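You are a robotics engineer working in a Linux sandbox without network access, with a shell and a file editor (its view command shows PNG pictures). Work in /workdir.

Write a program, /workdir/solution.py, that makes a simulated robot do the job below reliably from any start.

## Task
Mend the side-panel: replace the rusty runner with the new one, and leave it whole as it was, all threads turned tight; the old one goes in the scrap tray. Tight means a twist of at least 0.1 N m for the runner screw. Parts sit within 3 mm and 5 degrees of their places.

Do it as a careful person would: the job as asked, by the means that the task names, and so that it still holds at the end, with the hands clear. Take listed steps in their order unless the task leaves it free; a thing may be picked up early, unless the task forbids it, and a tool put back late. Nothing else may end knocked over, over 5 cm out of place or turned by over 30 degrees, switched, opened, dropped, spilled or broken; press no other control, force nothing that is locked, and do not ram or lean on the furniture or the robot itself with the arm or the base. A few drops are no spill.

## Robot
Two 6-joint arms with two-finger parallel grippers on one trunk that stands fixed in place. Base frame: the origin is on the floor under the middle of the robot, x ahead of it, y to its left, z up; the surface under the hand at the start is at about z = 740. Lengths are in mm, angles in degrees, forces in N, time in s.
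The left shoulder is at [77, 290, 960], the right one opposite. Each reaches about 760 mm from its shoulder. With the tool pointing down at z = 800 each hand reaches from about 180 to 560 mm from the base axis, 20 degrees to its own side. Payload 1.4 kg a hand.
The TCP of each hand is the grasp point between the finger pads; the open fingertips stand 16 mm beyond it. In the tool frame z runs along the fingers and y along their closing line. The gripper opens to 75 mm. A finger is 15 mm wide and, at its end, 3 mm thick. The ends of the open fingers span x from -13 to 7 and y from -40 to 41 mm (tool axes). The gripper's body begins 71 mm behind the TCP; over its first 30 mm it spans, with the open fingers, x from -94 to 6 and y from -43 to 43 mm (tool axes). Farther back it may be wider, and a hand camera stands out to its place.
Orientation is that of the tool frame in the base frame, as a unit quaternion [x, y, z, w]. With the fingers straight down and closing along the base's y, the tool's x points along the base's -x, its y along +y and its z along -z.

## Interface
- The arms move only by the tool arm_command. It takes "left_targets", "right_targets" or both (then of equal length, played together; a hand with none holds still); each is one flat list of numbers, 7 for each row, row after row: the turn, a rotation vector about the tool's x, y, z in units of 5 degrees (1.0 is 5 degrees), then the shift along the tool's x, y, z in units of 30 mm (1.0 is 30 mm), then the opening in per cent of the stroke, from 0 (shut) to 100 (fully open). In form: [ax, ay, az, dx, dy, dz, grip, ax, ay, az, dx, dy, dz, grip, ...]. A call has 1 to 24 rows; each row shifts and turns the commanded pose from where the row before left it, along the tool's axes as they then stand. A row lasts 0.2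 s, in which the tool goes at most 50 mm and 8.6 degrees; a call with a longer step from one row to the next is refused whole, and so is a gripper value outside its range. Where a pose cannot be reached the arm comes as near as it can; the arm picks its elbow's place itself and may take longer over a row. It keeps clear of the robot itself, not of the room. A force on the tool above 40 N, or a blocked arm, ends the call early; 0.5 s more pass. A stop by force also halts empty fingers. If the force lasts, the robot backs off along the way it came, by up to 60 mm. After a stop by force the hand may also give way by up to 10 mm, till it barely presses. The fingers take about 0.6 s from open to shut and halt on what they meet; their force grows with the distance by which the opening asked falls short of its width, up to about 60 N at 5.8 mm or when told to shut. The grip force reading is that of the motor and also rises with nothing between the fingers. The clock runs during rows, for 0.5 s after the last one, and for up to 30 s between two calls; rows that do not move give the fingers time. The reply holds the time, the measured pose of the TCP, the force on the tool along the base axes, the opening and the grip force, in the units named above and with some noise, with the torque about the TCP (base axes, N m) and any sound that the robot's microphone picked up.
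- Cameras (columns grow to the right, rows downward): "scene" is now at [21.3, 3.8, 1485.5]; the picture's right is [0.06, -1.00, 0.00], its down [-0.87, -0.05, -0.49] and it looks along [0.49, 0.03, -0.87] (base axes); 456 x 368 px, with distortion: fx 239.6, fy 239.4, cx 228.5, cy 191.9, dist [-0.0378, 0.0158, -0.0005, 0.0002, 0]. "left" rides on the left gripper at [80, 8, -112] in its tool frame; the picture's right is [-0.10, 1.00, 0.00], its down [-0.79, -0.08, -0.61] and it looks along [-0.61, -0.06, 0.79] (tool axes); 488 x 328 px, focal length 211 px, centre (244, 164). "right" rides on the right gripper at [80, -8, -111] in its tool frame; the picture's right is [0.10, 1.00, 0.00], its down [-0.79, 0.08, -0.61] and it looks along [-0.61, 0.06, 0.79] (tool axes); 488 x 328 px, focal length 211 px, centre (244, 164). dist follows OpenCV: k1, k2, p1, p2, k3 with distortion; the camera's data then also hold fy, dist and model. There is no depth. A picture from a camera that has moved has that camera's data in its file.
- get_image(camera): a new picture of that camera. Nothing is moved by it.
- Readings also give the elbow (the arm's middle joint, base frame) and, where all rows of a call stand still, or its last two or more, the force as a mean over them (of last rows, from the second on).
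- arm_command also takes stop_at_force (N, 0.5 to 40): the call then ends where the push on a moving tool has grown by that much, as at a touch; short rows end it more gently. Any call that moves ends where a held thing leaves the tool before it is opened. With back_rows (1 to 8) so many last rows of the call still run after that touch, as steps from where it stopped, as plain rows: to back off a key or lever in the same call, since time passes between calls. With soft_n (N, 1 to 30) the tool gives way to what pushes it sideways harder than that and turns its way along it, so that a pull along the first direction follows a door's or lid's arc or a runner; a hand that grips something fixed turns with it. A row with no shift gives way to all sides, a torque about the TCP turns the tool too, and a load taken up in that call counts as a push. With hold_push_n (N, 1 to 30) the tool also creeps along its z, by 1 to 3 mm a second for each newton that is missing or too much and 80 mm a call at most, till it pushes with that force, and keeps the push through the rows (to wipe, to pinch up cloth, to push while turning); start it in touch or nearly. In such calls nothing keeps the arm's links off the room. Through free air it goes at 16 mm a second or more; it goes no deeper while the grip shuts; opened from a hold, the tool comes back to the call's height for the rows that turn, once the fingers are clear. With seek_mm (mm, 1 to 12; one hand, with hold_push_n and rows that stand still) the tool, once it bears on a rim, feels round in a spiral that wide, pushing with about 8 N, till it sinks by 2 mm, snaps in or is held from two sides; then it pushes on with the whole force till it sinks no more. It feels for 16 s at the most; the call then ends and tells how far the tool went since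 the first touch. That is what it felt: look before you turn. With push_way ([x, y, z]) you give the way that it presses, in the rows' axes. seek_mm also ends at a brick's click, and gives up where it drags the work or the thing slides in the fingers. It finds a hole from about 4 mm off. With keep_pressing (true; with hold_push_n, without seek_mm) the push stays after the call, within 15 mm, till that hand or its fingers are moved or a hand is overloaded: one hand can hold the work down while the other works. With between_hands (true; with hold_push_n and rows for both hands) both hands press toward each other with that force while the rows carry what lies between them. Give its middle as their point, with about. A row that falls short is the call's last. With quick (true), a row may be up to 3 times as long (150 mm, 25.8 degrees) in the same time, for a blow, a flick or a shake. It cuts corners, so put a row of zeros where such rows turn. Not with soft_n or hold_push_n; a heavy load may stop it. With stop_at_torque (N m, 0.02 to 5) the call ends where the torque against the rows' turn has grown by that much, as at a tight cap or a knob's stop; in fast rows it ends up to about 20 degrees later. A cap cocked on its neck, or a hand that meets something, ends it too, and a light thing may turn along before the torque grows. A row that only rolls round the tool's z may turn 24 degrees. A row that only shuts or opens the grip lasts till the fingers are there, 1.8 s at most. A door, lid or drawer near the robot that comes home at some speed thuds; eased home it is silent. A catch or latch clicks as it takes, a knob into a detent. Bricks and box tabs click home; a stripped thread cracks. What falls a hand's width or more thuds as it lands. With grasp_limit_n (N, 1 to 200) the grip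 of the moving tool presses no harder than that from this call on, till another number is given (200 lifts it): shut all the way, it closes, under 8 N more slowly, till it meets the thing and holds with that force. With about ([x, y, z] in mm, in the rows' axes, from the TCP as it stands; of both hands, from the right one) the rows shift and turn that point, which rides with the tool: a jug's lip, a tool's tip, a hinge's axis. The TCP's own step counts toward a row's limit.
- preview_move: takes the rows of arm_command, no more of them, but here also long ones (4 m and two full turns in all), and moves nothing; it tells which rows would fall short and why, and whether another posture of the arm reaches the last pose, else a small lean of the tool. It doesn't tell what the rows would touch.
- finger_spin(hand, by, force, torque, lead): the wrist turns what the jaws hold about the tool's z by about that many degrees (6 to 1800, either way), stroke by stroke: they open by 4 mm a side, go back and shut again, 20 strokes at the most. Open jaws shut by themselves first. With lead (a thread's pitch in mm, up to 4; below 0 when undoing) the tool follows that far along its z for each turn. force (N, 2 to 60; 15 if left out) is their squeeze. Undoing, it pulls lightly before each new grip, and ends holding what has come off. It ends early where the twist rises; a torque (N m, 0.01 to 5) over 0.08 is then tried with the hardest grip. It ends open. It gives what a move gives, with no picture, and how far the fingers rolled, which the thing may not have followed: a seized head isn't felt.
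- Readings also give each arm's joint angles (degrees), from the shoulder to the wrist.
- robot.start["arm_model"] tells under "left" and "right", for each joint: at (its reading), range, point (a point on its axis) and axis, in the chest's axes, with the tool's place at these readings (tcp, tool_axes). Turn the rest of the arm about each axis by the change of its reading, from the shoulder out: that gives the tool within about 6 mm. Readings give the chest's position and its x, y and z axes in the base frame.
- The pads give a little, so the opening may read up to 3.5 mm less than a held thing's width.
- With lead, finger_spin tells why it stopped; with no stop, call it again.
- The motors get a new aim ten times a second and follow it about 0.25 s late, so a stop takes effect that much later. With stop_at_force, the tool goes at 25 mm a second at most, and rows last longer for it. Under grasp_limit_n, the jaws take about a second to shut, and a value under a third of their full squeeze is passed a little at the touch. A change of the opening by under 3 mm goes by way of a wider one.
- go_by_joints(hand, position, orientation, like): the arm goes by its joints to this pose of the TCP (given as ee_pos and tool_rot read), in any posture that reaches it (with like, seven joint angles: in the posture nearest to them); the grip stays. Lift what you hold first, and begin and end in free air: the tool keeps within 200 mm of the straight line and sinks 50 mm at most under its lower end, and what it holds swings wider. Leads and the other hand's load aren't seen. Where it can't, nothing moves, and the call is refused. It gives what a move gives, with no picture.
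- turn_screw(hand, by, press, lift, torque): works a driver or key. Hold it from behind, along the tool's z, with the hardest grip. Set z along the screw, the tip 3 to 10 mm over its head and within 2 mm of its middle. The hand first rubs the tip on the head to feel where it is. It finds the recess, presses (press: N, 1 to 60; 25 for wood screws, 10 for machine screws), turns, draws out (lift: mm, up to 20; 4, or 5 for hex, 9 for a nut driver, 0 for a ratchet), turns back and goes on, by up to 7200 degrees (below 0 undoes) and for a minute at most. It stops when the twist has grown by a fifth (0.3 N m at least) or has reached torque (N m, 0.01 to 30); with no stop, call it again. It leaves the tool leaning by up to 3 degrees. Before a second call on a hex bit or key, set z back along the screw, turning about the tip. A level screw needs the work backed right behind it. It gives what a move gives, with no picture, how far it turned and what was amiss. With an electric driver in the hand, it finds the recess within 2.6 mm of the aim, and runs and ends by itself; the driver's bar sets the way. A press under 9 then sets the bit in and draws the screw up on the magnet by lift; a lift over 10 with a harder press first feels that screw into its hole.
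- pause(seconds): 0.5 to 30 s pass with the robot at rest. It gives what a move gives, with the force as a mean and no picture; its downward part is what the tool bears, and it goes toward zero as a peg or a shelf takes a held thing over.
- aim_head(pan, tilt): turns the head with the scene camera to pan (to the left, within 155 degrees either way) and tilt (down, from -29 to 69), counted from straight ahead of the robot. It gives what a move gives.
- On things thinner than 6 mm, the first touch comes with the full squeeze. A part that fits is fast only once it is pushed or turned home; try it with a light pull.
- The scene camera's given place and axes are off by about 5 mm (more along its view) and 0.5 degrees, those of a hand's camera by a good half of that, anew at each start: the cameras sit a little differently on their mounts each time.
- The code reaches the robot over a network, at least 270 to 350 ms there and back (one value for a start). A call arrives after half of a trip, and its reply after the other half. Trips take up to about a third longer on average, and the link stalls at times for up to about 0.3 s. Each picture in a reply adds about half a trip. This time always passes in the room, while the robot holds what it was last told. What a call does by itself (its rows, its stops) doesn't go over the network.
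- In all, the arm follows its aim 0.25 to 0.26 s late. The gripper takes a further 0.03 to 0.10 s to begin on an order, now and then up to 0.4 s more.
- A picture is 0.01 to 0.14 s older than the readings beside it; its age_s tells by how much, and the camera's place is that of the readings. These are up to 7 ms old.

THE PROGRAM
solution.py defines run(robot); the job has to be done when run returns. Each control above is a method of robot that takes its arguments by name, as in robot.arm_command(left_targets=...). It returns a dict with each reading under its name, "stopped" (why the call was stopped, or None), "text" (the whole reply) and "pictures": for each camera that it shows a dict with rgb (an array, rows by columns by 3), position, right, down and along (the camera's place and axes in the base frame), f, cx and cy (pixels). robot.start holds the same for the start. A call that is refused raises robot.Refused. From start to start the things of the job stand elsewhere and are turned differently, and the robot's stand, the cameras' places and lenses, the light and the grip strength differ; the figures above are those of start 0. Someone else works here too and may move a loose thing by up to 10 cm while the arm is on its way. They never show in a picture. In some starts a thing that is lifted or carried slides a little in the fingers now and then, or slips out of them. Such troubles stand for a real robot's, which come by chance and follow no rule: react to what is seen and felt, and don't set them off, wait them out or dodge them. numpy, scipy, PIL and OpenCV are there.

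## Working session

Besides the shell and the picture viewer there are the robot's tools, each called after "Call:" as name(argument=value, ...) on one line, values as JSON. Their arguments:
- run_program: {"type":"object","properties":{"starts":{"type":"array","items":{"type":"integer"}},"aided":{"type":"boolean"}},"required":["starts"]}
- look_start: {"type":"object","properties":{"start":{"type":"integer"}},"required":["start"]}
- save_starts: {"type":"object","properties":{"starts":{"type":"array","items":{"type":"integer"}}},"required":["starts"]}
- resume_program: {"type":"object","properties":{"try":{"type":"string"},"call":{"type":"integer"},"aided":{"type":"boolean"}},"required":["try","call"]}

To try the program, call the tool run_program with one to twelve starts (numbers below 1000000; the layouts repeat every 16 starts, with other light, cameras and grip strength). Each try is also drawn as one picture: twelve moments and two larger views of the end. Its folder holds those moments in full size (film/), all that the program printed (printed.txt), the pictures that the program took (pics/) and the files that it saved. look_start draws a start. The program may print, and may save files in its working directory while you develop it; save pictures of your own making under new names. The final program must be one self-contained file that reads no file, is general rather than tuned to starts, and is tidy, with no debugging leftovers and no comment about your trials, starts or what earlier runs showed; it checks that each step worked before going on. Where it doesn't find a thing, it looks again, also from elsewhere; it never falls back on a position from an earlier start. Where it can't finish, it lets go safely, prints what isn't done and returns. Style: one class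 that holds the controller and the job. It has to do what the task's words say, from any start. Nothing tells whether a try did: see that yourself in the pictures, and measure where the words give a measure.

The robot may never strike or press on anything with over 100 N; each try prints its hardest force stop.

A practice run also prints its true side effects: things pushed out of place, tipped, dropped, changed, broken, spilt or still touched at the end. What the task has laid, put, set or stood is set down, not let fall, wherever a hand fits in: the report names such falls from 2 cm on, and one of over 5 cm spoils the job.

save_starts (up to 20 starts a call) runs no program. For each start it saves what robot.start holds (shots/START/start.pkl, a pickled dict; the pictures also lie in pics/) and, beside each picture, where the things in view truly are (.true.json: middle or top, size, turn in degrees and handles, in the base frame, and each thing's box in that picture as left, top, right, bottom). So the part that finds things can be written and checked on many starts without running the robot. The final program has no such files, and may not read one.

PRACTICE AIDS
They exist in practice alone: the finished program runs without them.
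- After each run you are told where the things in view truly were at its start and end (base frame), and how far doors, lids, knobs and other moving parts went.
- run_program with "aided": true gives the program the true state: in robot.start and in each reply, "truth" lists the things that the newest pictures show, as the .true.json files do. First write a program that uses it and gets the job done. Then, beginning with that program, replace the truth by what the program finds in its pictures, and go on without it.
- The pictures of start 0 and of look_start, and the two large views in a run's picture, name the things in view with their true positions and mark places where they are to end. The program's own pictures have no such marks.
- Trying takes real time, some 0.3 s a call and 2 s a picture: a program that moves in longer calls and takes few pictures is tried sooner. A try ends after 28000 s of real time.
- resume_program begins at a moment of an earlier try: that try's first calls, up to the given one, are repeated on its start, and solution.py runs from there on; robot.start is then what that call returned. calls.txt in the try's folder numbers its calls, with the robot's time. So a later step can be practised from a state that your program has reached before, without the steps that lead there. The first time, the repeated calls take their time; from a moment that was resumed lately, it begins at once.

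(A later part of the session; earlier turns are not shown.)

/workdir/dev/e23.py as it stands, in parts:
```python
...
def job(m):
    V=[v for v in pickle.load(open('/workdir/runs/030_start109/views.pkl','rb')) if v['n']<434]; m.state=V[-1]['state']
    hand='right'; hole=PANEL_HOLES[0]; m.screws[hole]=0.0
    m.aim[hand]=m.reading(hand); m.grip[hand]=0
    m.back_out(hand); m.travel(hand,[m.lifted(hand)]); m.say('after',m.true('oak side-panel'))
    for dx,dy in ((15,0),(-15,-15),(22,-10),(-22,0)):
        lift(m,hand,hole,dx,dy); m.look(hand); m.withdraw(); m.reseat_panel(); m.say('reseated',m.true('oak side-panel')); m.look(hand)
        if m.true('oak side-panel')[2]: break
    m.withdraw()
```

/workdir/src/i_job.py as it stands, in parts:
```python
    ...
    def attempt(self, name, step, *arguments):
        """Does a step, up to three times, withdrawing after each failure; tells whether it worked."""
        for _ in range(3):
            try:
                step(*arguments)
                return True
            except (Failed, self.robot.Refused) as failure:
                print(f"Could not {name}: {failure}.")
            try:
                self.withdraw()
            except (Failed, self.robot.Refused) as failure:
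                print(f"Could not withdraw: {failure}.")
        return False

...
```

```bash
cd /workdir; python3 - <<'EOF'
def sub(a,b):
    global s
    assert s.count(a)==1,a
    s=s.replace(a,b)
p='src/h_runners.py'; s=open(p).read()
if "    def reseat_panel" in s:
    s=s[:s.index("    def reseat_panel")].rstrip('\n')+'\n'
open(p,'w').write(s)
p='src/i_job.py'; s=open(p).read()
if "reseat_panel" in s:
    sub('''                if self.doubts > 2 and self.on_panel:
                    self.reseat_panel()
''','')
    sub("Could not start afresh:","Could not withdraw:")
open(p,'w').write(s)
EOF
cat dev/fin.sh; dev/fin.sh; wc solution.py; grep -n "say\|DEV\|truth\|open(\|reseat" solution.py; awk 'length>120' solution.py; python3 -m pyflakes solution.py 2>&1 | head; sed -n '/def straddle/,/def rehearse/p' solution.py; tail -12 solution.py
```

```text
#!/bin/bash
# the clean build
cd /workdir; { cat src/[a-x]_*.py | grep -vE '^\s*self\.say\(|# DEV$'; printf '\n\ndef run(robot):\n    Mender(robot).mend()\n'; } > ${1:-solution.py}; python3 -c "exec(open('${1:-solution.py}').read())"
 1545 10229 82956 solution.py
python3.13: No module named pyflakes
    def straddle(self, hand, pose, point, height=0):
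        """Brings the open fingers down on either side of a screw, onto the surface or to a height over it."""
        if self.grip[hand] != 20 or np.linalg.norm(apart(inv(pose) @ self.tool(hand))) > 25:
            self.go_over(hand, pose, 20)
        self.approach(hand, raised(pose, 22))
        self.look(hand)
        self.settle(hand, raised(pose, 13), point, 1.2)
        self.sink(hand, raised(pose, 13), 13 - height if height else 16)

    def has_screw(self, hand):
        return 8.2 < self.gap(hand) < 11.5

    def back_out(self, hand):
        """Lifts the fingers from beside a screw's head, feeling that they aren't wedged and take the panel along."""
        start, first = self.tool(hand), 20 if self.has_screw(hand) else min(self.gap(hand) + 4, 15)
        for gap, turn in ((first, 0), (13, 20), (13, -20), (0, 0)):
            pose = turned(start, carry(start, CORNER), turn)
            self.follow(hand, [pose, pose], gap)
            for height in range(12, 53, 8):
                self.follow(hand, [raised(pose, height)] * 2)
                if -self.force(hand)[2] > PULL:
                    break
                if self.tool(hand)[2, 3] > start[2, 3] + 12:
                    return
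            self.follow(hand, [pose, pose])
        raise Failed("the fingers are caught in the runner")

    def turn_screw(self, hole, way, turns):
        """Turns a screw with the fingertips by so many turns, out (way 1) or in (-1).

        Going in, only those strokes count that end on the seated head with more than the twist asked:
        the pads then slip, and each facet of the head that they pass draws the screw a little tighter.
        """
        hand, lean, half = self.plan_turning(hole)
        left, idle = 360 * turns, 360 * (self.screws[hole] + 5)
        fix, trim, ready, misses = np.zeros(3), 0, False, 0
        while misses < 5 and idle > 0:
            out = self.screws[hole]
            point, first = pinch_point(lean, out), self.pinching(hand, hole, lean, -way * half, out)
            angle, done = min(2 * half, left + 15) if way > 0 else 2 * half - trim, 0
            stroke = [raised(self.pinching(hand, hole, lean, way * (turn - half), out), -6)
                      for turn in np.linspace(0, angle, int(angle / 25) + 2)]
            if not ready:
                self.straddle(hand, first, point)
            self.squeeze(hand, 0)
            if self.has_screw(hand):
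                before = self.tool(hand)
                self.follow(hand, stroke[1:], quick=True)
                done = wrap(way * yaw_of(self.tool(hand) @ inv(before)) - half) + half
            misses = 0 if done > 10 and self.has_screw(hand) else misses + 1
            if not misses:
                self.screws[hole] = float(np.clip(out + way * done / 360, 0, TURNS))
                if way > 0 or (self.screws[hole] < 1 and self.now[hand + "_wrist_torque"][2] > TIGHT):
                    left -= done
                else:                   # the twist that is read depends on where on a facet the stroke ends
                    idle, trim = idle - done, (trim + 17) % 45 * (out == 0)
            if left <= 0:
                self.squeeze(hand, 20)
                return
            ready = not misses and half >= 70 and lean < 20      # at a long reach the arm strays when it swings back
            if ready:
                back = stroke[:max(1, round(done / angle * (len(stroke) - 1)))][::-1]
                back = [flat(*fix * (k + 1) / len(back)) @ pose for k, pose in enumerate(back)]
                stopped = self.follow(hand, back, 20, quick=True)
                miss = carry(self.tool(hand), point) - hole
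                fix[:2] -= 0.3 * np.clip(miss[:2], -5, 5)
                along = miss @ flat(0, 0, 0, yaw_of(first))[:3, 0]
                ready = not stopped and miss[2] < 1.2 + self.screws[hole] / 2 and abs(along) < 4.5 - (out < 1)
            if not ready:
                self.back_out(hand)
        raise Slipped("the fingers keep losing a screw's head" if misses else "a screw does not come tight")

    def undo_screw(self, hole):
        try:
            self.turn_screw(hole, 1, TURNS + 0.35 - self.screws[hole])
        except Slipped:                 # one that is all but out may have toppled, and is then looked for
            if self.screws[hole] < TURNS - 1:
                raise

    def tighten_screw(self, hole, spare):
        """Turns a screw home till it is tight; if it isn't in its hole, it is first fetched."""
        self.move_screw(spare, hole)
        try:
            self.turn_screw(hole, -1, 3.8)
        except Slipped:
            del self.screws[hole]
            raise

    def rehearse(self, hand, pose):
                print(f"Could not withdraw: {failure}.")
        return False

    def mend(self):
        steps = self.steps()
        while steps and self.attempt(*steps[0]):
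            del steps[0]
        print("Not done: " + ", ".join(step[0] for step in steps) + "." if steps else "The side-panel is mended.")


def run(robot):
    Mender(robot).mend()
```

```bash
cd /workdir; sed -i "s/Lifts the fingers from beside a screw's head, feeling that they aren't wedged and take the panel along\./Lifts the fingers from beside a screw's head, feeling for a pull: wedged, they would lift the panel./" src/f_screws.py; dev/fin.sh; cp -r src dev/src_037; cp solution.py dev/clean_037.py; grep -n "feeling for a pull" solution.py
```

```text
955:        """Lifts the fingers from beside a screw's head, feeling for a pull: wedged, they would lift the panel."""
```

Call:
run_program(starts=[200,201,202,203,204,205,206,207,208,209,210,211])

```text
start 200: the program ran to its end; ended at 1104 s after 517 calls; force stops 0; side effects: none; picture: runs/037_start200/film.png
truly, at the start (base frame, mm): runner middle [303.0, -37.0, 746.0], turned 87.0 degrees; runner screw middle [415.0, 135.0, 765.0], turned -90.0 degrees; runner screw middle [415.0, 40.0, 765.0], turned -90.0 degrees; runner screw middle [415.0, -55.0, 765.0], turned -90.0 degrees; rusty runner middle [415.0, 30.0, 773.0], turned -90.0 degrees; scrap tray top [451.0, 409.0, 744.0], turned 19.0 degrees; oak side-panel middle [440.0, 30.0, 766.0], turned -90.0 degrees; scrap tray middle [451.0, 409.0, 754.0], turned 19.0 degrees; electric cross screwdriver middle [664.0, -33.0, 899.0], turned -128.0 degrees; cross screwdriver middle [525.0, -336.0, 755.0], turned -17.0 degrees; tool block middle [664.0, -32.0, 775.0], turned -128.0 degrees
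truly, at the end (base frame, mm): runner middle [415.0, 31.0, 773.0], turned -90.0 degrees; runner screw middle [415.0, 135.0, 765.0], turned 168.0 degrees; rusty runner middle [453.0, 409.0, 750.0], turned 18.0 degrees; scrap tray top [451.0, 409.0, 744.0], turned 19.0 degrees; scrap tray middle [451.0, 409.0, 754.0], turned 19.0 degrees; cross screwdriver middle [525.0, -336.0, 755.0], turned -17.0 degrees
truly, parts that move: way bar (green end pushed in: it drives in; red: o slides from -5 (shut) to 5 (open) mm: -5 at the start, -5 to -5 on the way, -5 at the end; electric cross screwdriver shaft turns from 0 (shut) to 360 (open) degrees: -0 at the start, -0 to -0 on the way, -0 at the end
The side-panel is mended.

start 201: the program ran to its end; ended at 1313 s after 629 calls; force stops 0; side effects: none; picture: runs/037_start201/film.png
truly, at the start (base frame, mm): runner middle [467.0, -252.0, 746.0], turned -159.0 degrees; runner screw middle [415.0, 85.0, 765.0], turned -90.0 degrees; runner screw middle [415.0, -10.0, 765.0], turned -90.0 degrees; runner screw middle [415.0, -105.0, 765.0], turned -90.0 degrees; rusty runner middle [415.0, -20.0, 773.0], turned -90.0 degrees; scrap tray top [406.0, 292.0, 744.0], turned 4.0 degrees; oak side-panel middle [440.0, -20.0, 766.0], turned -90.0 degrees; scrap tray middle [406.0, 292.0, 754.0], turned 4.0 degrees; cross screwdriver middle [484.0, -363.0, 755.0], turned 6.0 degrees; electric cross screwdriver middle [592.0, -61.0, 899.0], turned -55.0 degrees; electric cross screwdriver shaft middle [592.0, -62.0, 795.0], turned to -0.0 degrees (shut 0.0, open 360.0); tool block middle [591.0, -62.0, 775.0], turned -55.0 degrees
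truly, at the end (base frame, mm): runner middle [416.0, -20.0, 773.0], turned -90.0 degrees; runner screw middle [415.0, 85.0, 765.0], turned 154.0 degrees; runner screw middle [415.0, -105.0, 765.0], turned 176.0 degrees; rusty runner middle [407.0, 291.0, 750.0], turned 6.0 degrees; scrap tray top [406.0, 292.0, 744.0], turned 4.0 degrees; scrap tray middle [406.0, 292.0, 754.0], turned 4.0 degrees; cross screwdriver middle [484.0, -363.0, 755.0], turned 6.0 degrees; left side arm middle [255.0, 791.0, 765.0], turned 156.0 degrees
truly, parts that move: electric cross screwdriver shaft turns from 0 (shut) to 360 (open) degrees: -0 at the start, -0 to -0 on the way, -0 at the end; way bar (green end pushed in: it drives in; red: o slides from -5 (shut) to 5 (open) mm: -5 at the start, -5 to -5 on the way, -5 at the end
The side-panel is mended.

start 202: the program ran to its end; ended at 2448 s after 1225 calls; force stops 0; side effects: none; picture: runs/037_start202/film.png
truly, at the start (base frame, mm): runner middle [537.0, -171.0, 746.0], turned -4.0 degrees; rusty runner middle [515.0, 80.0, 773.0], turned -90.0 degrees; oak side-panel middle [540.0, 80.0, 766.0], turned -90.0 degrees; cross screwdriver middle [531.0, -293.0, 755.0], turned 7.0 degrees; scrap tray middle [519.0, 415.0, 754.0], turned 23.0 degrees; electric cross screwdriver middle [666.0, -66.0, 899.0], turned -99.0 degrees
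truly, at the end (base frame, mm): runner middle [515.0, 80.0, 773.0], turned -90.0 degrees; runner screw middle [515.0, 185.0, 765.0], turned -81.0 degrees; rusty runner middle [521.0, 419.0, 750.0], turned 22.0 degrees; scrap tray top [519.0, 415.0, 744.0], turned 23.0 degrees; scrap tray middle [519.0, 415.0, 754.0], turned 23.0 degrees; cross screwdriver middle [531.0, -293.0, 755.0], turned 7.0 degrees
truly, parts that move: way bar (green end pushed in: it drives in; red: o slides from -5 (shut) to 5 (open) mm: -5 at the start, -5 to -5 on the way, -5 at the end; electric cross screwdriver shaft turns from 0 (shut) to 360 (open) degrees: -0 at the start, -0 to -0 on the way, -0 at the end
The side-panel is mended.

start 203: the program ran to its end; ended at 1178 s after 537 calls; force stops 0; side effects: none; picture: runs/037_start203/film.png
truly, at the start (base frame, mm): runner middle [461.0, -302.0, 746.0], turned -12.0 degrees; runner screw middle [465.0, 35.0, 765.0], turned -90.0 degrees; runner screw middle [465.0, -60.0, 765.0], turned -90.0 degrees; runner screw middle [465.0, -155.0, 765.0], turned -90.0 degrees; rusty runner middle [465.0, -70.0, 773.0], turned -90.0 degrees; scrap tray top [546.0, 249.0, 744.0], turned -20.0 degrees; oak side-panel middle [490.0, -70.0, 766.0], turned -90.0 degrees; cross screwdriver middle [549.0, -443.0, 755.0], turned 2.0 degrees; electric cross screwdriver middle [699.0, -47.0, 899.0], turned -110.0 degrees; scrap tray middle [546.0, 249.0, 754.0], turned -20.0 degrees; tool block middle [698.0, -47.0, 775.0], turned -110.0 degrees
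truly, at the end (base frame, mm): runner middle [465.0, -70.0, 773.0], turned -90.0 degrees; runner screw middle [465.0, 35.0, 765.0], turned 158.0 degrees; runner screw middle [465.0, -155.0, 765.0], turned -137.0 degrees; rusty runner middle [547.0, 244.0, 750.0], turned -17.0 degrees; scrap tray top [546.0, 249.0, 744.0], turned -20.0 degrees; cross screwdriver middle [549.0, -443.0, 755.0], turned 2.0 degrees; left side arm middle [305.0, 741.0, 765.0], turned 156.0 degrees; scrap tray middle [546.0, 249.0, 754.0], turned -20.0 degrees; right side arm middle [459.0, 742.0, 765.0], turned 28.0 degrees
truly, parts that move: way bar (green end pushed in: it drives in; red: o slides from -5 (shut) to 5 (open) mm: -5 at the start, -5 to -5 on the way, -5 at the end; electric cross screwdriver shaft turns from 0 (shut) to 360 (open) degrees: -0 at the start, -0 to -0 on the way, -0 at the end
The side-panel is mended.

start 204: the program ran to its end; ended at 1504 s after 737 calls; force stops 0; side effects: none; picture: runs/037_start204/film.png
truly, at the start (base frame, mm): runner middle [472.0, -238.0, 746.0], turned 3.0 degrees; rusty runner middle [415.0, -20.0, 773.0], turned -90.0 degrees; scrap tray top [431.0, 336.0, 744.0], turned -15.0 degrees; cross screwdriver middle [527.0, -405.0, 755.0], turned 13.0 degrees; oak side-panel middle [440.0, -20.0, 766.0], turned -90.0 degrees; scrap tray middle [431.0, 336.0, 754.0], turned -15.0 degrees; electric cross screwdriver middle [594.0, -98.0, 899.0], turned -121.0 degrees; way bar (green end pushed in: it drives in; red: o middle [598.0, -101.0, 848.0], slid to -5.0 (shut -5.0, open 5.0)
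truly, at the end (base frame, mm): runner middle [415.0, -19.0, 773.0], turned -90.0 degrees; runner screw middle [415.0, 85.0, 765.0], turned 179.0 degrees; runner screw middle [415.0, -105.0, 765.0], turned -155.0 degrees; rusty runner middle [435.0, 337.0, 750.0], turned -14.0 degrees; scrap tray top [431.0, 336.0, 744.0], turned -15.0 degrees; scrap tray middle [431.0, 336.0, 754.0], turned -15.0 degrees; cross screwdriver middle [527.0, -405.0, 755.0], turned 13.0 degrees; left side arm middle [255.0, 791.0, 765.0], turned 156.0 degrees
truly, parts that move: way bar (green end pushed in: it drives in; red: o slides from -5 (shut) to 5 (open) mm: -5 at the start, -5 to -5 on the way, -5 at the end; electric cross screwdriver shaft turns from 0 (shut) to 360 (open) degrees: -0 at the start, -0 to -0 on the way, -0 at the end
The side-panel is mended.

start 205: the program ran to its end; ended at 3550 s after 1731 calls; force stops 0; side effects: none; picture: runs/037_start205/film.png
truly, at the start (base frame, mm): runner middle [611.0, -330.0, 746.0], turned -4.0 degrees; rusty runner middle [515.0, -70.0, 773.0], turned -90.0 degrees; scrap tray top [522.0, 280.0, 744.0], turned 7.0 degrees; scrap tray middle [522.0, 280.0, 754.0], turned 7.0 degrees; oak side-panel middle [540.0, -70.0, 766.0], turned -90.0 degrees; electric cross screwdriver middle [700.0, -147.0, 899.0], turned -112.0 degrees
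truly, at the end (base frame, mm): runner middle [515.0, -70.0, 773.0], turned -90.0 degrees; runner screw middle [515.0, 35.0, 765.0], turned -118.0 degrees; runner screw middle [515.0, -60.0, 765.0], turned -122.0 degrees; runner screw middle [515.0, -155.0, 765.0], turned -173.0 degrees; rusty runner middle [525.0, 279.0, 750.0], turned 6.0 degrees; scrap tray top [522.0, 280.0, 744.0], turned 7.0 degrees; cross screwdriver middle [547.0, -458.0, 755.0], turned -35.0 degrees; scrap tray middle [522.0, 280.0, 754.0], turned 7.0 degrees; left side arm middle [355.0, 741.0, 765.0], turned 156.0 degrees
truly, parts that move: way bar (green end pushed in: it drives in; red: o slides from -5 (shut) to 5 (open) mm: -5 at the start, -5 to -5 on the way, -5 at the end; electric cross screwdriver shaft turns from 0 (shut) to 360 (open) degrees: -0 at the start, -0 to -0 on the way, -0 at the end
Looking for a screw: a screw is not in its hole.
Could not take the third screw out: a fallen screw could not be put back.
The side-panel is mended.

start 206: the program ran to its end; ended at 1213 s after 548 calls; force stops 0; side effects: none; picture: runs/037_start206/film.png
truly, at the start (base frame, mm): runner middle [611.0, -316.0, 746.0], turned 169.0 degrees; runner screw middle [465.0, 35.0, 765.0], turned -90.0 degrees; runner screw middle [465.0, -155.0, 765.0], turned -90.0 degrees; rusty runner middle [465.0, -70.0, 773.0], turned -90.0 degrees; scrap tray top [510.0, 277.0, 744.0], turned 1.0 degrees; oak side-panel middle [490.0, -70.0, 766.0], turned -90.0 degrees; scrap tray middle [510.0, 277.0, 754.0], turned 1.0 degrees; electric cross screwdriver middle [662.0, -62.0, 899.0], turned -71.0 degrees; cross screwdriver middle [513.0, -445.0, 755.0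], turned 0.0 degrees; electric cross screwdriver shaft middle [662.0, -63.0, 795.0], turned to -0.0 degrees (shut 0.0, open 360.0); tool block middle [661.0, -63.0, 775.0], turned -71.0 degrees
truly, at the end (base frame, mm): runner middle [465.0, -69.0, 773.0], turned -90.0 degrees; runner screw middle [465.0, 35.0, 765.0], turned 172.0 degrees; runner screw middle [465.0, -155.0, 765.0], turned 177.0 degrees; rusty runner middle [510.0, 276.0, 750.0], turned 2.0 degrees; scrap tray top [510.0, 277.0, 744.0], turned 1.0 degrees; cross screwdriver middle [513.0, -445.0, 755.0], turned 0.0 degrees; scrap tray middle [510.0, 277.0, 754.0], turned 1.0 degrees; left side arm middle [305.0, 741.0, 765.0], turned 156.0 degrees; right side arm middle [459.0, 742.0, 765.0], turned 28.0 degrees
truly, parts that move: electric cross screwdriver shaft turns from 0 (shut) to 360 (open) degrees: -0 at the start, -0 to -0 on the way, -0 at the end; way bar (green end pushed in: it drives in; red: o slides from -5 (shut) to 5 (open) mm: -5 at the start, -5 to -5 on the way, -5 at the end
The side-panel is mended.

start 207: the program ran to its end; ended at 1274 s after 598 calls; force stops 0; side effects: none; picture: runs/037_start207/film.png
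truly, at the start (base frame, mm): runner middle [451.0, -337.0, 746.0], turned -10.0 degrees; runner screw middle [415.0, -15.0, 765.0], turned -90.0 degrees; runner screw middle [415.0, -110.0, 765.0], turned -90.0 degrees; runner screw middle [415.0, -205.0, 765.0], turned -90.0 degrees; rusty runner middle [415.0, -120.0, 773.0], turned -90.0 degrees; scrap tray top [424.0, 207.0, 744.0], turned -4.0 degrees; oak side-panel middle [440.0, -120.0, 766.0], turned -90.0 degrees; scrap tray middle [424.0, 207.0, 754.0], turned -4.0 degrees; cross screwdriver middle [393.0, -464.0, 755.0], turned 9.0 degrees; electric cross screwdriver middle [639.0, -100.0, 899.0], turned -58.0 degrees; tool block middle [638.0, -101.0, 775.0], turned -58.0 degrees
truly, at the end (base frame, mm): runner middle [415.0, -120.0, 773.0], turned -90.0 degrees; runner screw middle [415.0, -15.0, 765.0], turned -170.0 degrees; runner screw middle [415.0, -110.0, 765.0], turned -173.0 degrees; runner screw middle [415.0, -205.0, 765.0], turned -176.0 degrees; rusty runner middle [423.0, 205.0, 750.0], turned -2.0 degrees; scrap tray top [424.0, 207.0, 744.0], turned -4.0 degrees; cross screwdriver middle [393.0, -464.0, 755.0], turned 9.0 degrees; left side arm middle [255.0, 691.0, 765.0], turned 156.0 degrees; scrap tray middle [424.0, 207.0, 754.0], turned -4.0 degrees; right side arm middle [409.0, 692.0, 765.0], turned 28.0 degrees; oak side-panel middle [440.0, -120.0, 766.0], turned -90.0 degrees
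truly, parts that move: way bar (green end pushed in: it drives in; red: o slides from -5 (shut) to 5 (open) mm: -5 at the start, -5 to -5 on the way, -5 at the end; electric cross screwdriver shaft turns from 0 (shut) to 360 (open) degrees: -0 at the start, -0 to -0 on the way, -0 at the end
The side-panel is mended.

start 208: the program ran to its end; ended at 1182 s after 554 calls; force stops 0; side effects: none; picture: runs/037_start208/film.png
truly, at the start (base frame, mm): runner middle [450.0, -258.0, 746.0], turned 176.0 degrees; runner screw middle [415.0, 85.0, 765.0], turned -90.0 degrees; runner screw middle [415.0, -10.0, 765.0], turned -90.0 degrees; runner screw middle [415.0, -105.0, 765.0], turned -90.0 degrees; rusty runner middle [415.0, -20.0, 773.0], turned -90.0 degrees; scrap tray top [433.0, 336.0, 744.0], turned 6.0 degrees; oak side-panel middle [440.0, -20.0, 766.0], turned -90.0 degrees; electric cross screwdriver middle [591.0, -21.0, 899.0], turned -111.0 degrees; scrap tray middle [433.0, 336.0, 754.0], turned 6.0 degrees; tool block middle [590.0, -21.0, 775.0], turned -111.0 degrees; cross screwdriver middle [394.0, -402.0, 755.0], turned -34.0 degrees
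truly, at the end (base frame, mm): runner middle [415.0, -20.0, 773.0], turned -90.0 degrees; runner screw middle [415.0, 85.0, 765.0], turned 155.0 degrees; rusty runner middle [438.0, 339.0, 750.0], turned 6.0 degrees; scrap tray top [433.0, 336.0, 744.0], turned 6.0 degrees; cross screwdriver middle [394.0, -402.0, 755.0], turned -34.0 degrees; scrap tray middle [433.0, 336.0, 754.0], turned 6.0 degrees; left side arm middle [255.0, 791.0, 765.0], turned 156.0 degrees
truly, parts that move: way bar (green end pushed in: it drives in; red: o slides from -5 (shut) to 5 (open) mm: -5 at the start, -5 to -5 on the way, -5 at the end; electric cross screwdriver shaft turns from 0 (shut) to 360 (open) degrees: -0 at the start, -0 to -0 on the way, -0 at the end
Looking for the new runner: the right hand lost what it carried.
The side-panel is mended.

start 209: the program ran to its end; ended at 1189 s after 543 calls; force stops 0; side effects: none; picture: runs/037_start209/film.png
truly, at the start (base frame, mm): runner middle [475.0, -277.0, 746.0], turned -4.0 degrees; runner screw middle [415.0, 85.0, 765.0], turned -90.0 degrees; runner screw middle [415.0, -10.0, 765.0], turned -90.0 degrees; runner screw middle [415.0, -105.0, 765.0], turned -90.0 degrees; rusty runner middle [415.0, -20.0, 773.0], turned -90.0 degrees; scrap tray top [429.0, 306.0, 744.0], turned -7.0 degrees; electric cross screwdriver middle [576.0, -147.0, 899.0], turned -84.0 degrees; oak side-panel middle [440.0, -20.0, 766.0], turned -90.0 degrees; way bar (green end pushed in: it drives in; red: o middle [581.0, -146.0, 848.0], slid to -5.0 (shut -5.0, open 5.0); scrap tray middle [429.0, 306.0, 754.0], turned -7.0 degrees; tool block middle [575.0, -147.0, 775.0], turned -84.0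 degrees; cross screwdriver middle [424.0, -392.0, 755.0], turned 5.0 degrees
truly, at the end (base frame, mm): runner middle [415.0, -20.0, 773.0], turned -90.0 degrees; runner screw middle [415.0, 85.0, 765.0], turned -59.0 degrees; rusty runner middle [431.0, 304.0, 750.0], turned -6.0 degrees; scrap tray top [429.0, 306.0, 744.0], turned -7.0 degrees; cross screwdriver middle [424.0, -392.0, 755.0], turned 5.0 degrees; scrap tray middle [429.0, 306.0, 754.0], turned -7.0 degrees; left side arm middle [255.0, 791.0, 765.0], turned 156.0 degrees; electric cross screwdriver middle [576.0, -147.0, 899.0], turned -84.0 degrees
truly, parts that move: way bar (green end pushed in: it drives in; red: o slides from -5 (shut) to 5 (open) mm: -5 at the start, -5 to -5 on the way, -5 at the end; electric cross screwdriver shaft turns from 0 (shut) to 360 (open) degrees: -0 at the start, -0 to -0 on the way, -0 at the end
The side-panel is mended.

start 210: the program ran to its end; ended at 1220 s after 559 calls; force stops 0; side effects: none; picture: runs/037_start210/film.png
truly, at the start (base frame, mm): runner middle [608.0, -246.0, 746.0], turned -180.0 degrees; rusty runner middle [465.0, -20.0, 773.0], turned -90.0 degrees; scrap tray top [473.0, 354.0, 744.0], turned 6.0 degrees; oak side-panel middle [490.0, -20.0, 766.0], turned -90.0 degrees; scrap tray middle [473.0, 354.0, 754.0], turned 6.0 degrees; electric cross screwdriver middle [671.0, -23.0, 899.0], turned -70.0 degrees; cross screwdriver middle [573.0, -349.0, 755.0], turned 16.0 degrees; tool block middle [670.0, -24.0, 775.0], turned -70.0 degrees
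truly, at the end (base frame, mm): runner middle [465.0, -19.0, 773.0], turned -90.0 degrees; runner screw middle [465.0, 85.0, 765.0], turned 168.0 degrees; rusty runner middle [475.0, 352.0, 750.0], turned 6.0 degrees; scrap tray top [473.0, 354.0, 744.0], turned 6.0 degrees; scrap tray middle [473.0, 354.0, 754.0], turned 6.0 degrees; cross screwdriver middle [573.0, -349.0, 755.0], turned 16.0 degrees; left side arm middle [305.0, 791.0, 765.0], turned 156.0 degrees
truly, parts that move: way bar (green end pushed in: it drives in; red: o slides from -5 (shut) to 5 (open) mm: -5 at the start, -5 to -5 on the way, -5 at the end; electric cross screwdriver shaft turns from 0 (shut) to 360 (open) degrees: -0 at the start, -0 to -0 on the way, -0 at the end
Looking for the rusty runner: the left hand lost what it carried.
The side-panel is mended.

start 211: the program ran to its end; ended at 1283 s after 595 calls; force stops 0; side effects: none; picture: runs/037_start211/film.png
truly, at the start (base frame, mm): runner middle [425.0, -237.0, 746.0], turned 0.0 degrees; runner screw middle [415.0, 85.0, 765.0], turned -90.0 degrees; runner screw middle [415.0, -10.0, 765.0], turned -90.0 degrees; runner screw middle [415.0, -105.0, 765.0], turned -90.0 degrees; rusty runner middle [415.0, -20.0, 773.0], turned -90.0 degrees; scrap tray top [441.0, 330.0, 744.0], turned -7.0 degrees; scrap tray middle [441.0, 330.0, 754.0], turned -7.0 degrees; oak side-panel middle [440.0, -20.0, 766.0], turned -90.0 degrees; cross screwdriver middle [458.0, -381.0, 755.0], turned -2.0 degrees; leaflet middle [716.0, 319.0, 873.0], turned -88.0 degrees; electric cross screwdriver middle [625.0, -115.0, 899.0], turned -76.0 degrees
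truly, at the end (base frame, mm): runner middle [415.0, -20.0, 773.0], turned -90.0 degrees; runner screw middle [415.0, 85.0, 765.0], turned -69.0 degrees; rusty runner middle [448.0, 331.0, 750.0], turned -6.0 degrees; scrap tray top [441.0, 330.0, 744.0], turned -7.0 degrees; cross screwdriver middle [458.0, -381.0, 755.0], turned -2.0 degrees; scrap tray middle [441.0, 330.0, 754.0], turned -7.0 degrees; left side arm middle [255.0, 791.0, 765.0], turned 156.0 degrees
truly, parts that move: way bar (green end pushed in: it drives in; red: o slides from -5 (shut) to 5 (open) mm: -5 at the start, -5 to -5 on the way, -5 at the end; electric cross screwdriver shaft turns from 0 (shut) to 360 (open) degrees: -0 at the start, -0 to -0 on the way, -0 at the end
The side-panel is mended.
```

```bash
cd /workdir; ls runs/037_start205 runs/037_start205/film; ls runs/037_start205/pics | tail -5; python3 -c "
from PIL import Image
print(Image.open('runs/037_start205/film.png').size)
import glob
for f in sorted(glob.glob('runs/037_start205/film/*')): print(f, Image.open(f).size if f.endswith(('png','jpg')) else '')"; cat src/g_fallen.py
```

```text
runs/037_start205:
calls.txt
film
film.png
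pics
printed.txt
solution.py

runs/037_start205/film:
00_0s.png
01_71s.png
02_205s.png
03_395s.png
04_746s.png
05_1044s.png
06_1600s.png
07_1990s.png
08_2211s.png
09_2580s.png
10_3177s.png
11_3550s.png
980_right.png
982_right.json
982_right.png
989_right.json
989_right.png
(1280, 1000)
runs/037_start205/film/00_0s.png (640, 400)
runs/037_start205/film/01_71s.png (640, 400)
runs/037_start205/film/02_205s.png (640, 400)
runs/037_start205/film/03_395s.png (640, 400)
runs/037_start205/film/04_746s.png (640, 400)
runs/037_start205/film/05_1044s.png (640, 400)
runs/037_start205/film/06_1600s.png (640, 400)
runs/037_start205/film/07_1990s.png (640, 400)
runs/037_start205/film/08_2211s.png (640, 400)
runs/037_start205/film/09_2580s.png (640, 400)
runs/037_start205/film/10_3177s.png (640, 400)
runs/037_start205/film/11_3550s.png (640, 400)

    # ------------------------------------------------------------------ fallen screws

    def overlook(self, place, known):
        """Views down on a place from three sides, each with how screw-like it looks where no known screw is."""
        def viewing(hand, turn, lean):
            rot = pointing(self.bearing(hand, place) + turn, lean)
            return placed(rot, CORNER + (1.3 * lean - 28, 0, 0), (*place[:2], 70))

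        views = []
        hand = max(HANDS, key=lambda hand: min(self.ease(hand, [viewing(hand, 0, 14)]), 15) + (hand == "left"))
        for turn in (0, -50, 50):
            poses = [viewing(hand, turn, lean) for lean in (0, 7, 14, 22, 30, 38)]
            poses = [pose for pose in poses if self.ease(hand, [pose]) > 3]
            if poses:
                self.go_over(hand, poses[0], 50)
                views.append(self.glints(self.look(hand), known))
        return views

    def glints(self, view, known):
        """The view with a cue for bare metal: grey, rich in detail and unlike what lies round it."""
        light, warmth = np.moveaxis(view["looks"], 2, 0)
        around = self.prepare_looks(cv2.medianBlur(view["rgb"], 19))
        grey = np.clip(1.5 - 4 * (warmth - np.percentile(around[~view["mask"], 1], 15)), 0, 1)
        odd = np.clip(np.maximum(np.abs(light - around[..., 0]) / 0.35, (around[..., 1] - warmth) / 0.45), 0, 1)
        detail = np.sqrt(np.maximum(cv2.cornerMinEigenVal(light.copy(), 3), 0))
        others = self.masked(view, [carry(inv(view["camera"]), screw_solids(pose)[1]) for pose in known], 1)
        return {**view, "glints": np.float32(grey * (0.4 * odd + detail / (detail + 0.1)) * ~others["mask"]),
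                "open": cv2.erode(np.float32(~view["mask"]), np.ones((21, 21)), borderValue=0)}

    def screw_kernel(self, view, place, pose):
        """A kernel that compares the inside of a screw's outline with its surroundings."""
        inside, middle = np.zeros((180, 180), np.uint8), self.project(view, view["camera"], place)
        for solid in screw_solids(flat(*place) @ pose):
            pixels = 4 * (self.project(view, view["camera"], solid) - middle) + 90
            cv2.fillConvexPoly(inside, cv2.convexHull(np.int32(np.clip(pixels, 0, 180))), 1)
        ring = cv2.dilate(inside, cv2.getStructuringElement(cv2.MORPH_ELLIPSE, (33, 33))) - inside
        kernel = inside / inside.sum() - 0.7 * ring / max(ring.sum(), 1)
        return 16 * cv2.resize(kernel, (45, 45), interpolation=cv2.INTER_AREA)

    def match_screw(self, views, middle, half, turn):
        """The score and the pose of the screw, lying or upright, that fits the views best in a small square."""
        side = np.linspace(-half, half, 31)
        places = np.dstack([*np.meshgrid(side + middle[0], side + middle[1]), np.zeros((31, 31))])
        places[..., 2] = self.ground(places, -1.7)
        middle = np.median(places, axis=(0, 1))
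        over_hole = np.linalg.norm(places[..., None, :] - (PANEL_HOLES + STAND_HOLES), axis=3).min(2) < 2.5
        poses = [(flat(0, 0, 0, yaw) @ LYING, places) for yaw in range(0, 360, turn)]
        poses += [(STANDING, places - over_hole[..., None] * (0, 0, depth)) for depth in (6.5, 9, 12)]
        scores, seen = np.zeros((len(poses), 31, 31)), np.zeros((31, 31))
        for view in views:
            pixels = self.project(view, view["camera"], places)
            shown = self.sample(view["open"], pixels) > 0.99
            if shown.any():
                low, high = np.maximum(np.int32(pixels[shown].min(0)) - 30, 0), np.int32(pixels[shown].max(0)) + 30
                patch = view["glints"][low[1]:high[1], low[0]:high[0]]
                seen += shown
                for score, (pose, at) in zip(scores, poses):
                    match = cv2.filter2D(patch, -1, self.screw_kernel(view, middle, pose))
                    score += shown * self.sample(match, self.project(view, view["camera"], at) - low)
        scores *= (self.ground(places, 3) < places[..., 2] + 3) / np.maximum(seen, 2)
        kind, *at = np.unravel_index(scores.argmax(), scores.shape)
        return scores.max(), flat(*poses[kind][1][tuple(at)]) @ poses[kind][0]

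    def known_screws(self, misses):
        """The screws in their holes and in the jig's corners, and what twice proved to be no screw."""
        corners = [in_hole((74 * x, 161 * y, 20.2), -3) for x in (-1, 1) for y in (-1, 1)]
        wrong = [one for one, other in combinations(misses, 2) if np.linalg.norm((one - other)[:3, 3]) < 4]
        return [in_hole(hole, out) for hole, out in self.screws.items()] + corners + wrong

    def find_screw(self, near, known):
        """The pose of a fallen screw; looks about a place first, then farther round."""
        around = [np.array([x, y, 0]) for x in (-140, -20, 100) for y in range(-200, 341, 135)]
        for place in [near] + sorted(around, key=lambda place: np.linalg.norm(place - near)):
            for _ in range(2):
                views = self.overlook(place, known)
                cells = [place[:2] + cell for cell in product(range(-60, 61, 30), repeat=2)]
                matches = [self.match_screw(views, cell, 15, 20) for cell in cells]
                score, screw = max(matches, key=lambda match: match[0])
                self.say("screw?", place, round(score, 2), carry(screw, (0, 0, 7)), screw[2, 2], self.screws_true(screw[:2, 3]))
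                if score < 0.3:
                    break
                moved, place = np.linalg.norm((screw[:3, 3] - place)[:2]), carry(screw, (0, 0, 7))
                if moved < 35:
                    score, screw = self.match_screw(views, place, 4, 5)
                    if score > 0.38:
                        return screw
                    break
        raise Failed("a fallen screw was not found")

    def screw_grips(self, screw, turns, shifts=((0, 0),)):
        """The ways to grip a loose screw, as (cost, hand, pose): best across its head, else end to end or askew."""
        grips, lowest = [], carry(screw, (0, 0, SHANK + 1.6))[2] - 5.6
        for turn, shift, lean in product(turns, shifts, LEANS):
            across = turn % 180 == 0 or screw[2, 2] > 0.5
            middle = carry(screw, (0, 0, SHANK + 1.6 if across else 7))
            pose = placed(pointing(yaw_of(screw) + turn, lean), PAD + (*shift, 0), middle)
            pose = raised(pose, lowest - carry(pose, [CORNER, (-5, 0, 16)])[:, 2].min())
            gaps = (18, 13, 8) if across else (22, 17, 12)
            room = next((room for room in (3, 1.5, 0) if self.clearance(raised(pose, 3), gaps, room) > 0), None)
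            for hand in HANDS if room is not None else ():
                margin = self.ease(hand, [pose, raised(pose, 55)])
                cost = 10 * (not across) + abs(wrap(4 * turn)) / 12 + 2 * np.hypot(*shift) + 4 * (3 - room)
                grips += [(cost + max(0, 6 - margin), hand, pose)] * int(margin > 0)
        return sorted(grips, key=lambda grip: grip[0])

    def plan_rescue(self, screw, hole):
        """The hand, its pose at a fallen screw and the one in which it lets go, and whether that is in the hole.

        Gripped with the fingers leaning one way, a lying screw comes upright as they lean the other way.
        Where they can't, it is first laid where they can.
        """
        def righting(screw, grips):
            """The best (cost, hand, grip, goal) that stands this screw in the hole."""
            plans = [(60, None, None, None)]
            for cost, hand, grip in grips:
                held = inv(grip) @ screw
                for worse, rot in stances[hand]:
                    tilt = np.degrees(np.arccos(np.clip(rot[2] @ held[:3, 2], -1, 1)))
                    plans.append((cost + worse + tilt, hand, grip, placed(rot, held[:3, 3], hole)))
            return min(plans, key=lambda plan: plan[0])

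        stances = {hand: [] for hand in HANDS}
        for hand, turn, lean in product(HANDS, range(-100, 101, 25), LEANS):
            pose = placed(pointing(self.bearing(hand, hole) + turn, lean), PAD, np.add(hole, (0, 0, 10)))
            margin = self.ease(hand, [pose, raised(pose, 55)])
            if margin > 0 and self.clearance(pose, [20], 3) > 0:
                stances[hand].append((8 - min(margin, 8) + abs(turn) / 50, pose[:3, :3]))
        grips = self.screw_grips(screw, range(0, 360, 90))
        plans = [(*righting(screw, grips), True)]
        grips = grips or self.screw_grips(screw, range(0, 360, 15), ((0, 0), (-4, 0), (4, 0), (0, -3), (0, 3)))
        for rank, place in enumerate([np.add(hole, (-11 if hole[0] < 0 else 11, 0, 0)), (15, 110, RIM), (15, 0, RIM)]):
            if min(plan[0] for plan in plans) < (50 if rank else 20):
                break
            for laid in (flat(*place, yaw) @ LYING for yaw in range(0, 360, 30)):
                later = 14 + 5 * rank + righting(laid, self.screw_grips(laid, (0, 180)))[0]
                for cost, hand, grip in grips:
                    goal = laid @ inv(screw) @ grip
                    if self.clearance(raised(goal, 3), [22], 3) > 0 and self.ease(hand, [goal, raised(goal, 55)]) > 2:
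                        plans.append((later + cost / 2, hand, grip, goal, False))
                        break
        plans = [plan for plan in plans if plan[1]]
        if not plans:
            raise Failed("a fallen screw lies where the fingers can't get at it")
        self.say("rescue plan", [round(plan[0]) for plan in plans])
        return min(plans, key=lambda plan: plan[0])[1:]

    def rescue(self, near, spare):
        """Finds a fallen screw and stands it in a spare hole of the stand; gives the hole in which it then is."""
        misses = []
        for _ in range(14):
            screw = self.find_screw(near, self.known_screws(misses))
            for hole in PANEL_HOLES + STAND_HOLES:
                inside = np.linalg.norm(screw[:2, 3] - hole[:2]) < 3 and screw[2, 3] < hole[2] - 2
                if inside and hole not in self.screws:
                    self.screws[hole] = loose_in(hole)
                    return hole
            hand, grip, goal, upright = self.plan_rescue(screw, spare)
            self.say("rescue", hand, upright, [(round(yaw_of(p)), round(np.degrees(np.arcsin(-p[2, 0])))) for p in (grip, goal)])
            self.go_over(hand, grip, 22 if abs(grip[:3, 1] @ screw[:3, 2]) > 0.1 else 18)
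            for height in (30, 24):
                self.approach(hand, raised(grip, height))
                self.look(hand)
            self.settle(hand, raised(grip, 24), PAD, 1.0, 3)
            self.sink(hand, raised(grip, 24), 26)
            self.squeeze(hand, 0)
            gripped, near = self.tool(hand), screw[:3, 3]
            held = inv(gripped) @ screw
            self.say("gripped", self.gap(hand), carry(held, (0, 0, SHANK + 1.6)), self.ft(hand)[0], self.screws_true(near))
            if not (self.has_screw(hand) if upright else 2.5 < self.gap(hand) < 17):
                misses += [screw] * (self.gap(hand) < 2)
                self.release(hand, 20, (10, 25))
                continue
            held[1, 3] = (inv(grip) @ screw)[1, 3]
            goal = goal @ inv(grip) @ screw @ inv(held)
            self.laden.add(hand)
            try:
                self.follow(hand, [raised(gripped, height) for height in (8, 18, 28)])
                if self.force(hand)[2] < -4.5:      # something fixed is between the fingers
                    self.follow(hand, [raised(gripped, height) for height in (14, 4, -4)])
                    self.release(hand, 20, (10, 25))
                    misses.append(screw)
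                    continue
                self.go_over(hand, goal)
                self.approach(hand, raised(goal, 16))
                self.look(hand)
                if upright:
                    self.approach(hand, raised(goal, 9))
                    self.look(hand)
                    self.put_screw(hand, goal, held[:3, 3], spare, 8)
                else:
                    self.settle(hand, raised(goal, 16), PAD, 2, 2)
                    self.sink(hand, raised(goal, 16), 19)
                    self.release(hand, 22, (10, 25))
            except Slipped as slip:
                print(f"Looking for a screw: {slip}.")
            near = carry(self.tool(hand), PAD)
        raise Failed("a fallen screw could not be put back")
```

View /workdir/runs/037_start205/film.png

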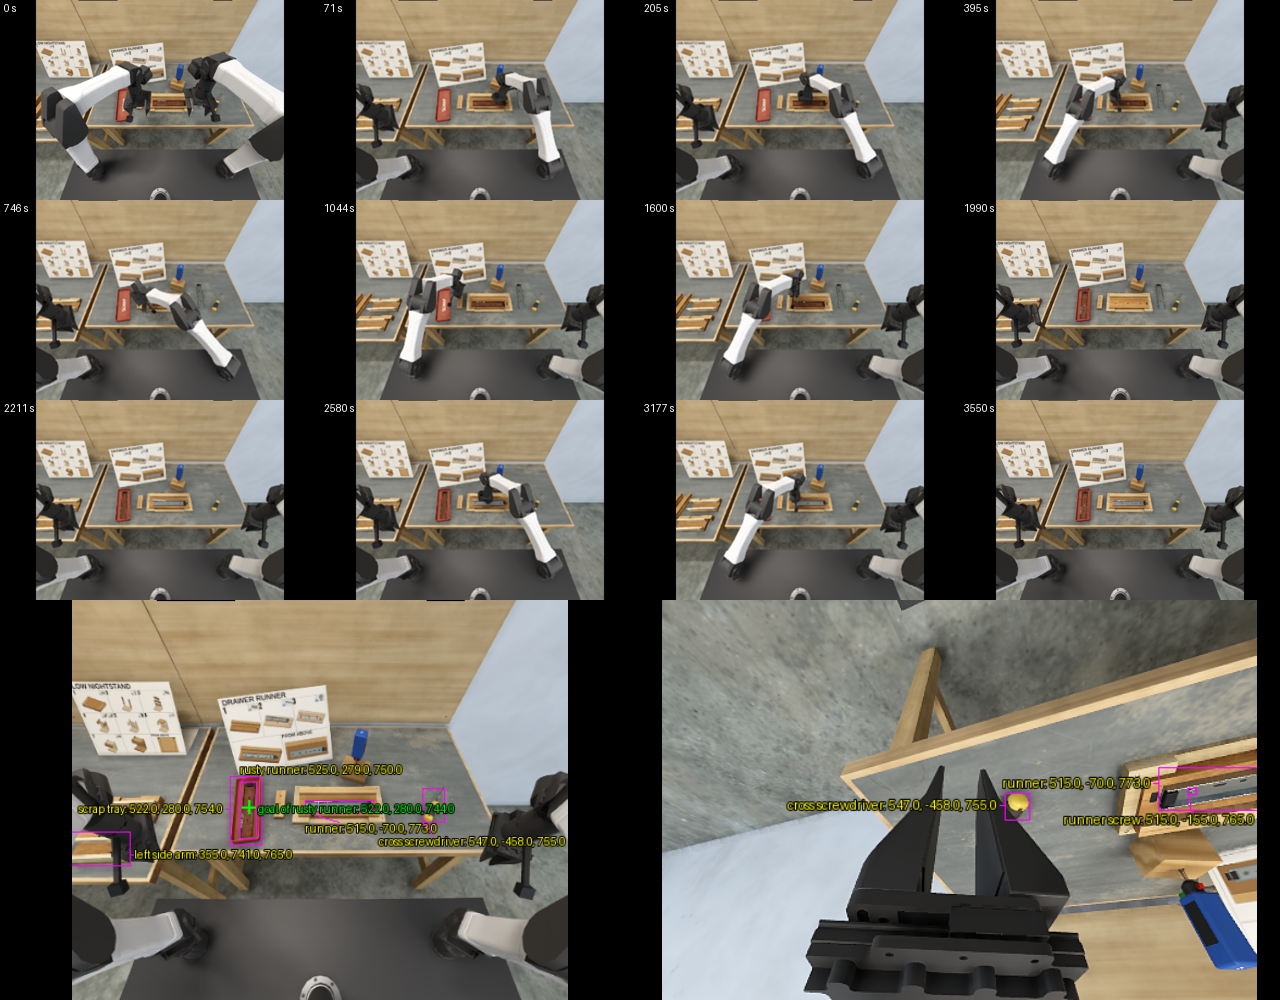

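```bash
cd /workdir; python3 - <<'EOF'
import glob,cv2,numpy as np,os
def pics(d): return sorted(glob.glob(d+'/pics/*.png'),key=lambda f:int(os.path.basename(f).split('_')[0]))
T=[]
for d in sorted(glob.glob('runs/037_*')):
    f=[p for p in pics(d) if 'scene' not in p][-1]
    im=cv2.imread(f); cv2.putText(im,d[-3:]+' '+os.path.basename(f),(5,320),0,0.6,(0,255,255),2); T.append(im)
cv2.imwrite('/tmp/a.png',np.vstack([np.hstack(T[i:i+3]) for i in range(0,12,3)]))
P=pics('runs/037_start205'); print(len(P),[os.path.basename(p)[:-4] for p in P][20:130])
EOF
grep -c . runs/037_start205/calls.txt; awk '$2>700 && $2<1000 && /get_image/' runs/037_start205/calls.txt
```

```text
237 ['237_left', '249_left', '262_left', '276_left', '289_left', '301_left', '312_left', '324_left', '336_left', '348_left', '360_left', '374_left', '385_left', '397_left', '408_left', '420_left', '430_right', '432_right', '434_right', '438_right', '443_right', '454_left', '456_left', '458_left', '462_left', '467_left', '477_left', '479_left', '481_left', '485_left', '491_left', '500_left', '506_left', '508_left', '510_left', '514_left', '516_left', '524_left', '530_left', '532_left', '534_left', '538_left', '540_left', '549_left', '551_left', '555_left', '567_left', '576_left', '578_left', '580_left', '584_left', '586_left', '593_left', '595_left', '599_left', '610_left', '620_left', '622_left', '624_left', '627_left', '629_left', '636_left', '639_left', '644_left', '654_left', '663_left', '665_left', '667_left', '671_left', '673_left', '681_left', '683_left', '691_left', '693_left', '695_left', '698_left', '701_left', '708_left', '710_left', '714_left', '725_left', '735_left', '737_left', '740_left', '743_left', '745_left', '753_left', '760_left', '762_left', '764_left', '768_left', '770_left', '777_left',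 '783_left', '785_left', '787_left', '790_left', '792_left', '799_left', '806_left', '808_left', '810_left', '813_left', '815_left', '824_left', '830_left', '832_left', '834_left', '838_left', '840_left']
1731
360 703.9 s get_image
371 724.1 s get_image
380 746.0 s get_image
382 749.7 s get_image
384 753.5 s get_image
388 761.7 s get_image
393 771.0 s get_image
403 796.6 s get_image
405 800.3 s get_image
407 804.2 s get_image
411 811.5 s get_image
416 820.8 s get_image
425 836.8 s get_image
427 840.5 s get_image
429 844.3 s get_image
433 851.2 s get_image
439 861.6 s get_image
447 877.4 s get_image
453 886.5 s get_image
455 890.1 s get_image
457 896.3 s get_image
460 930.8 s get_image
462 934.5 s get_image
470 950.3 s get_image
476 960.1 s get_image
478 963.9 s get_image
480 968.6 s get_image
483 994.2 s get_image
485 997.9 s get_image
```

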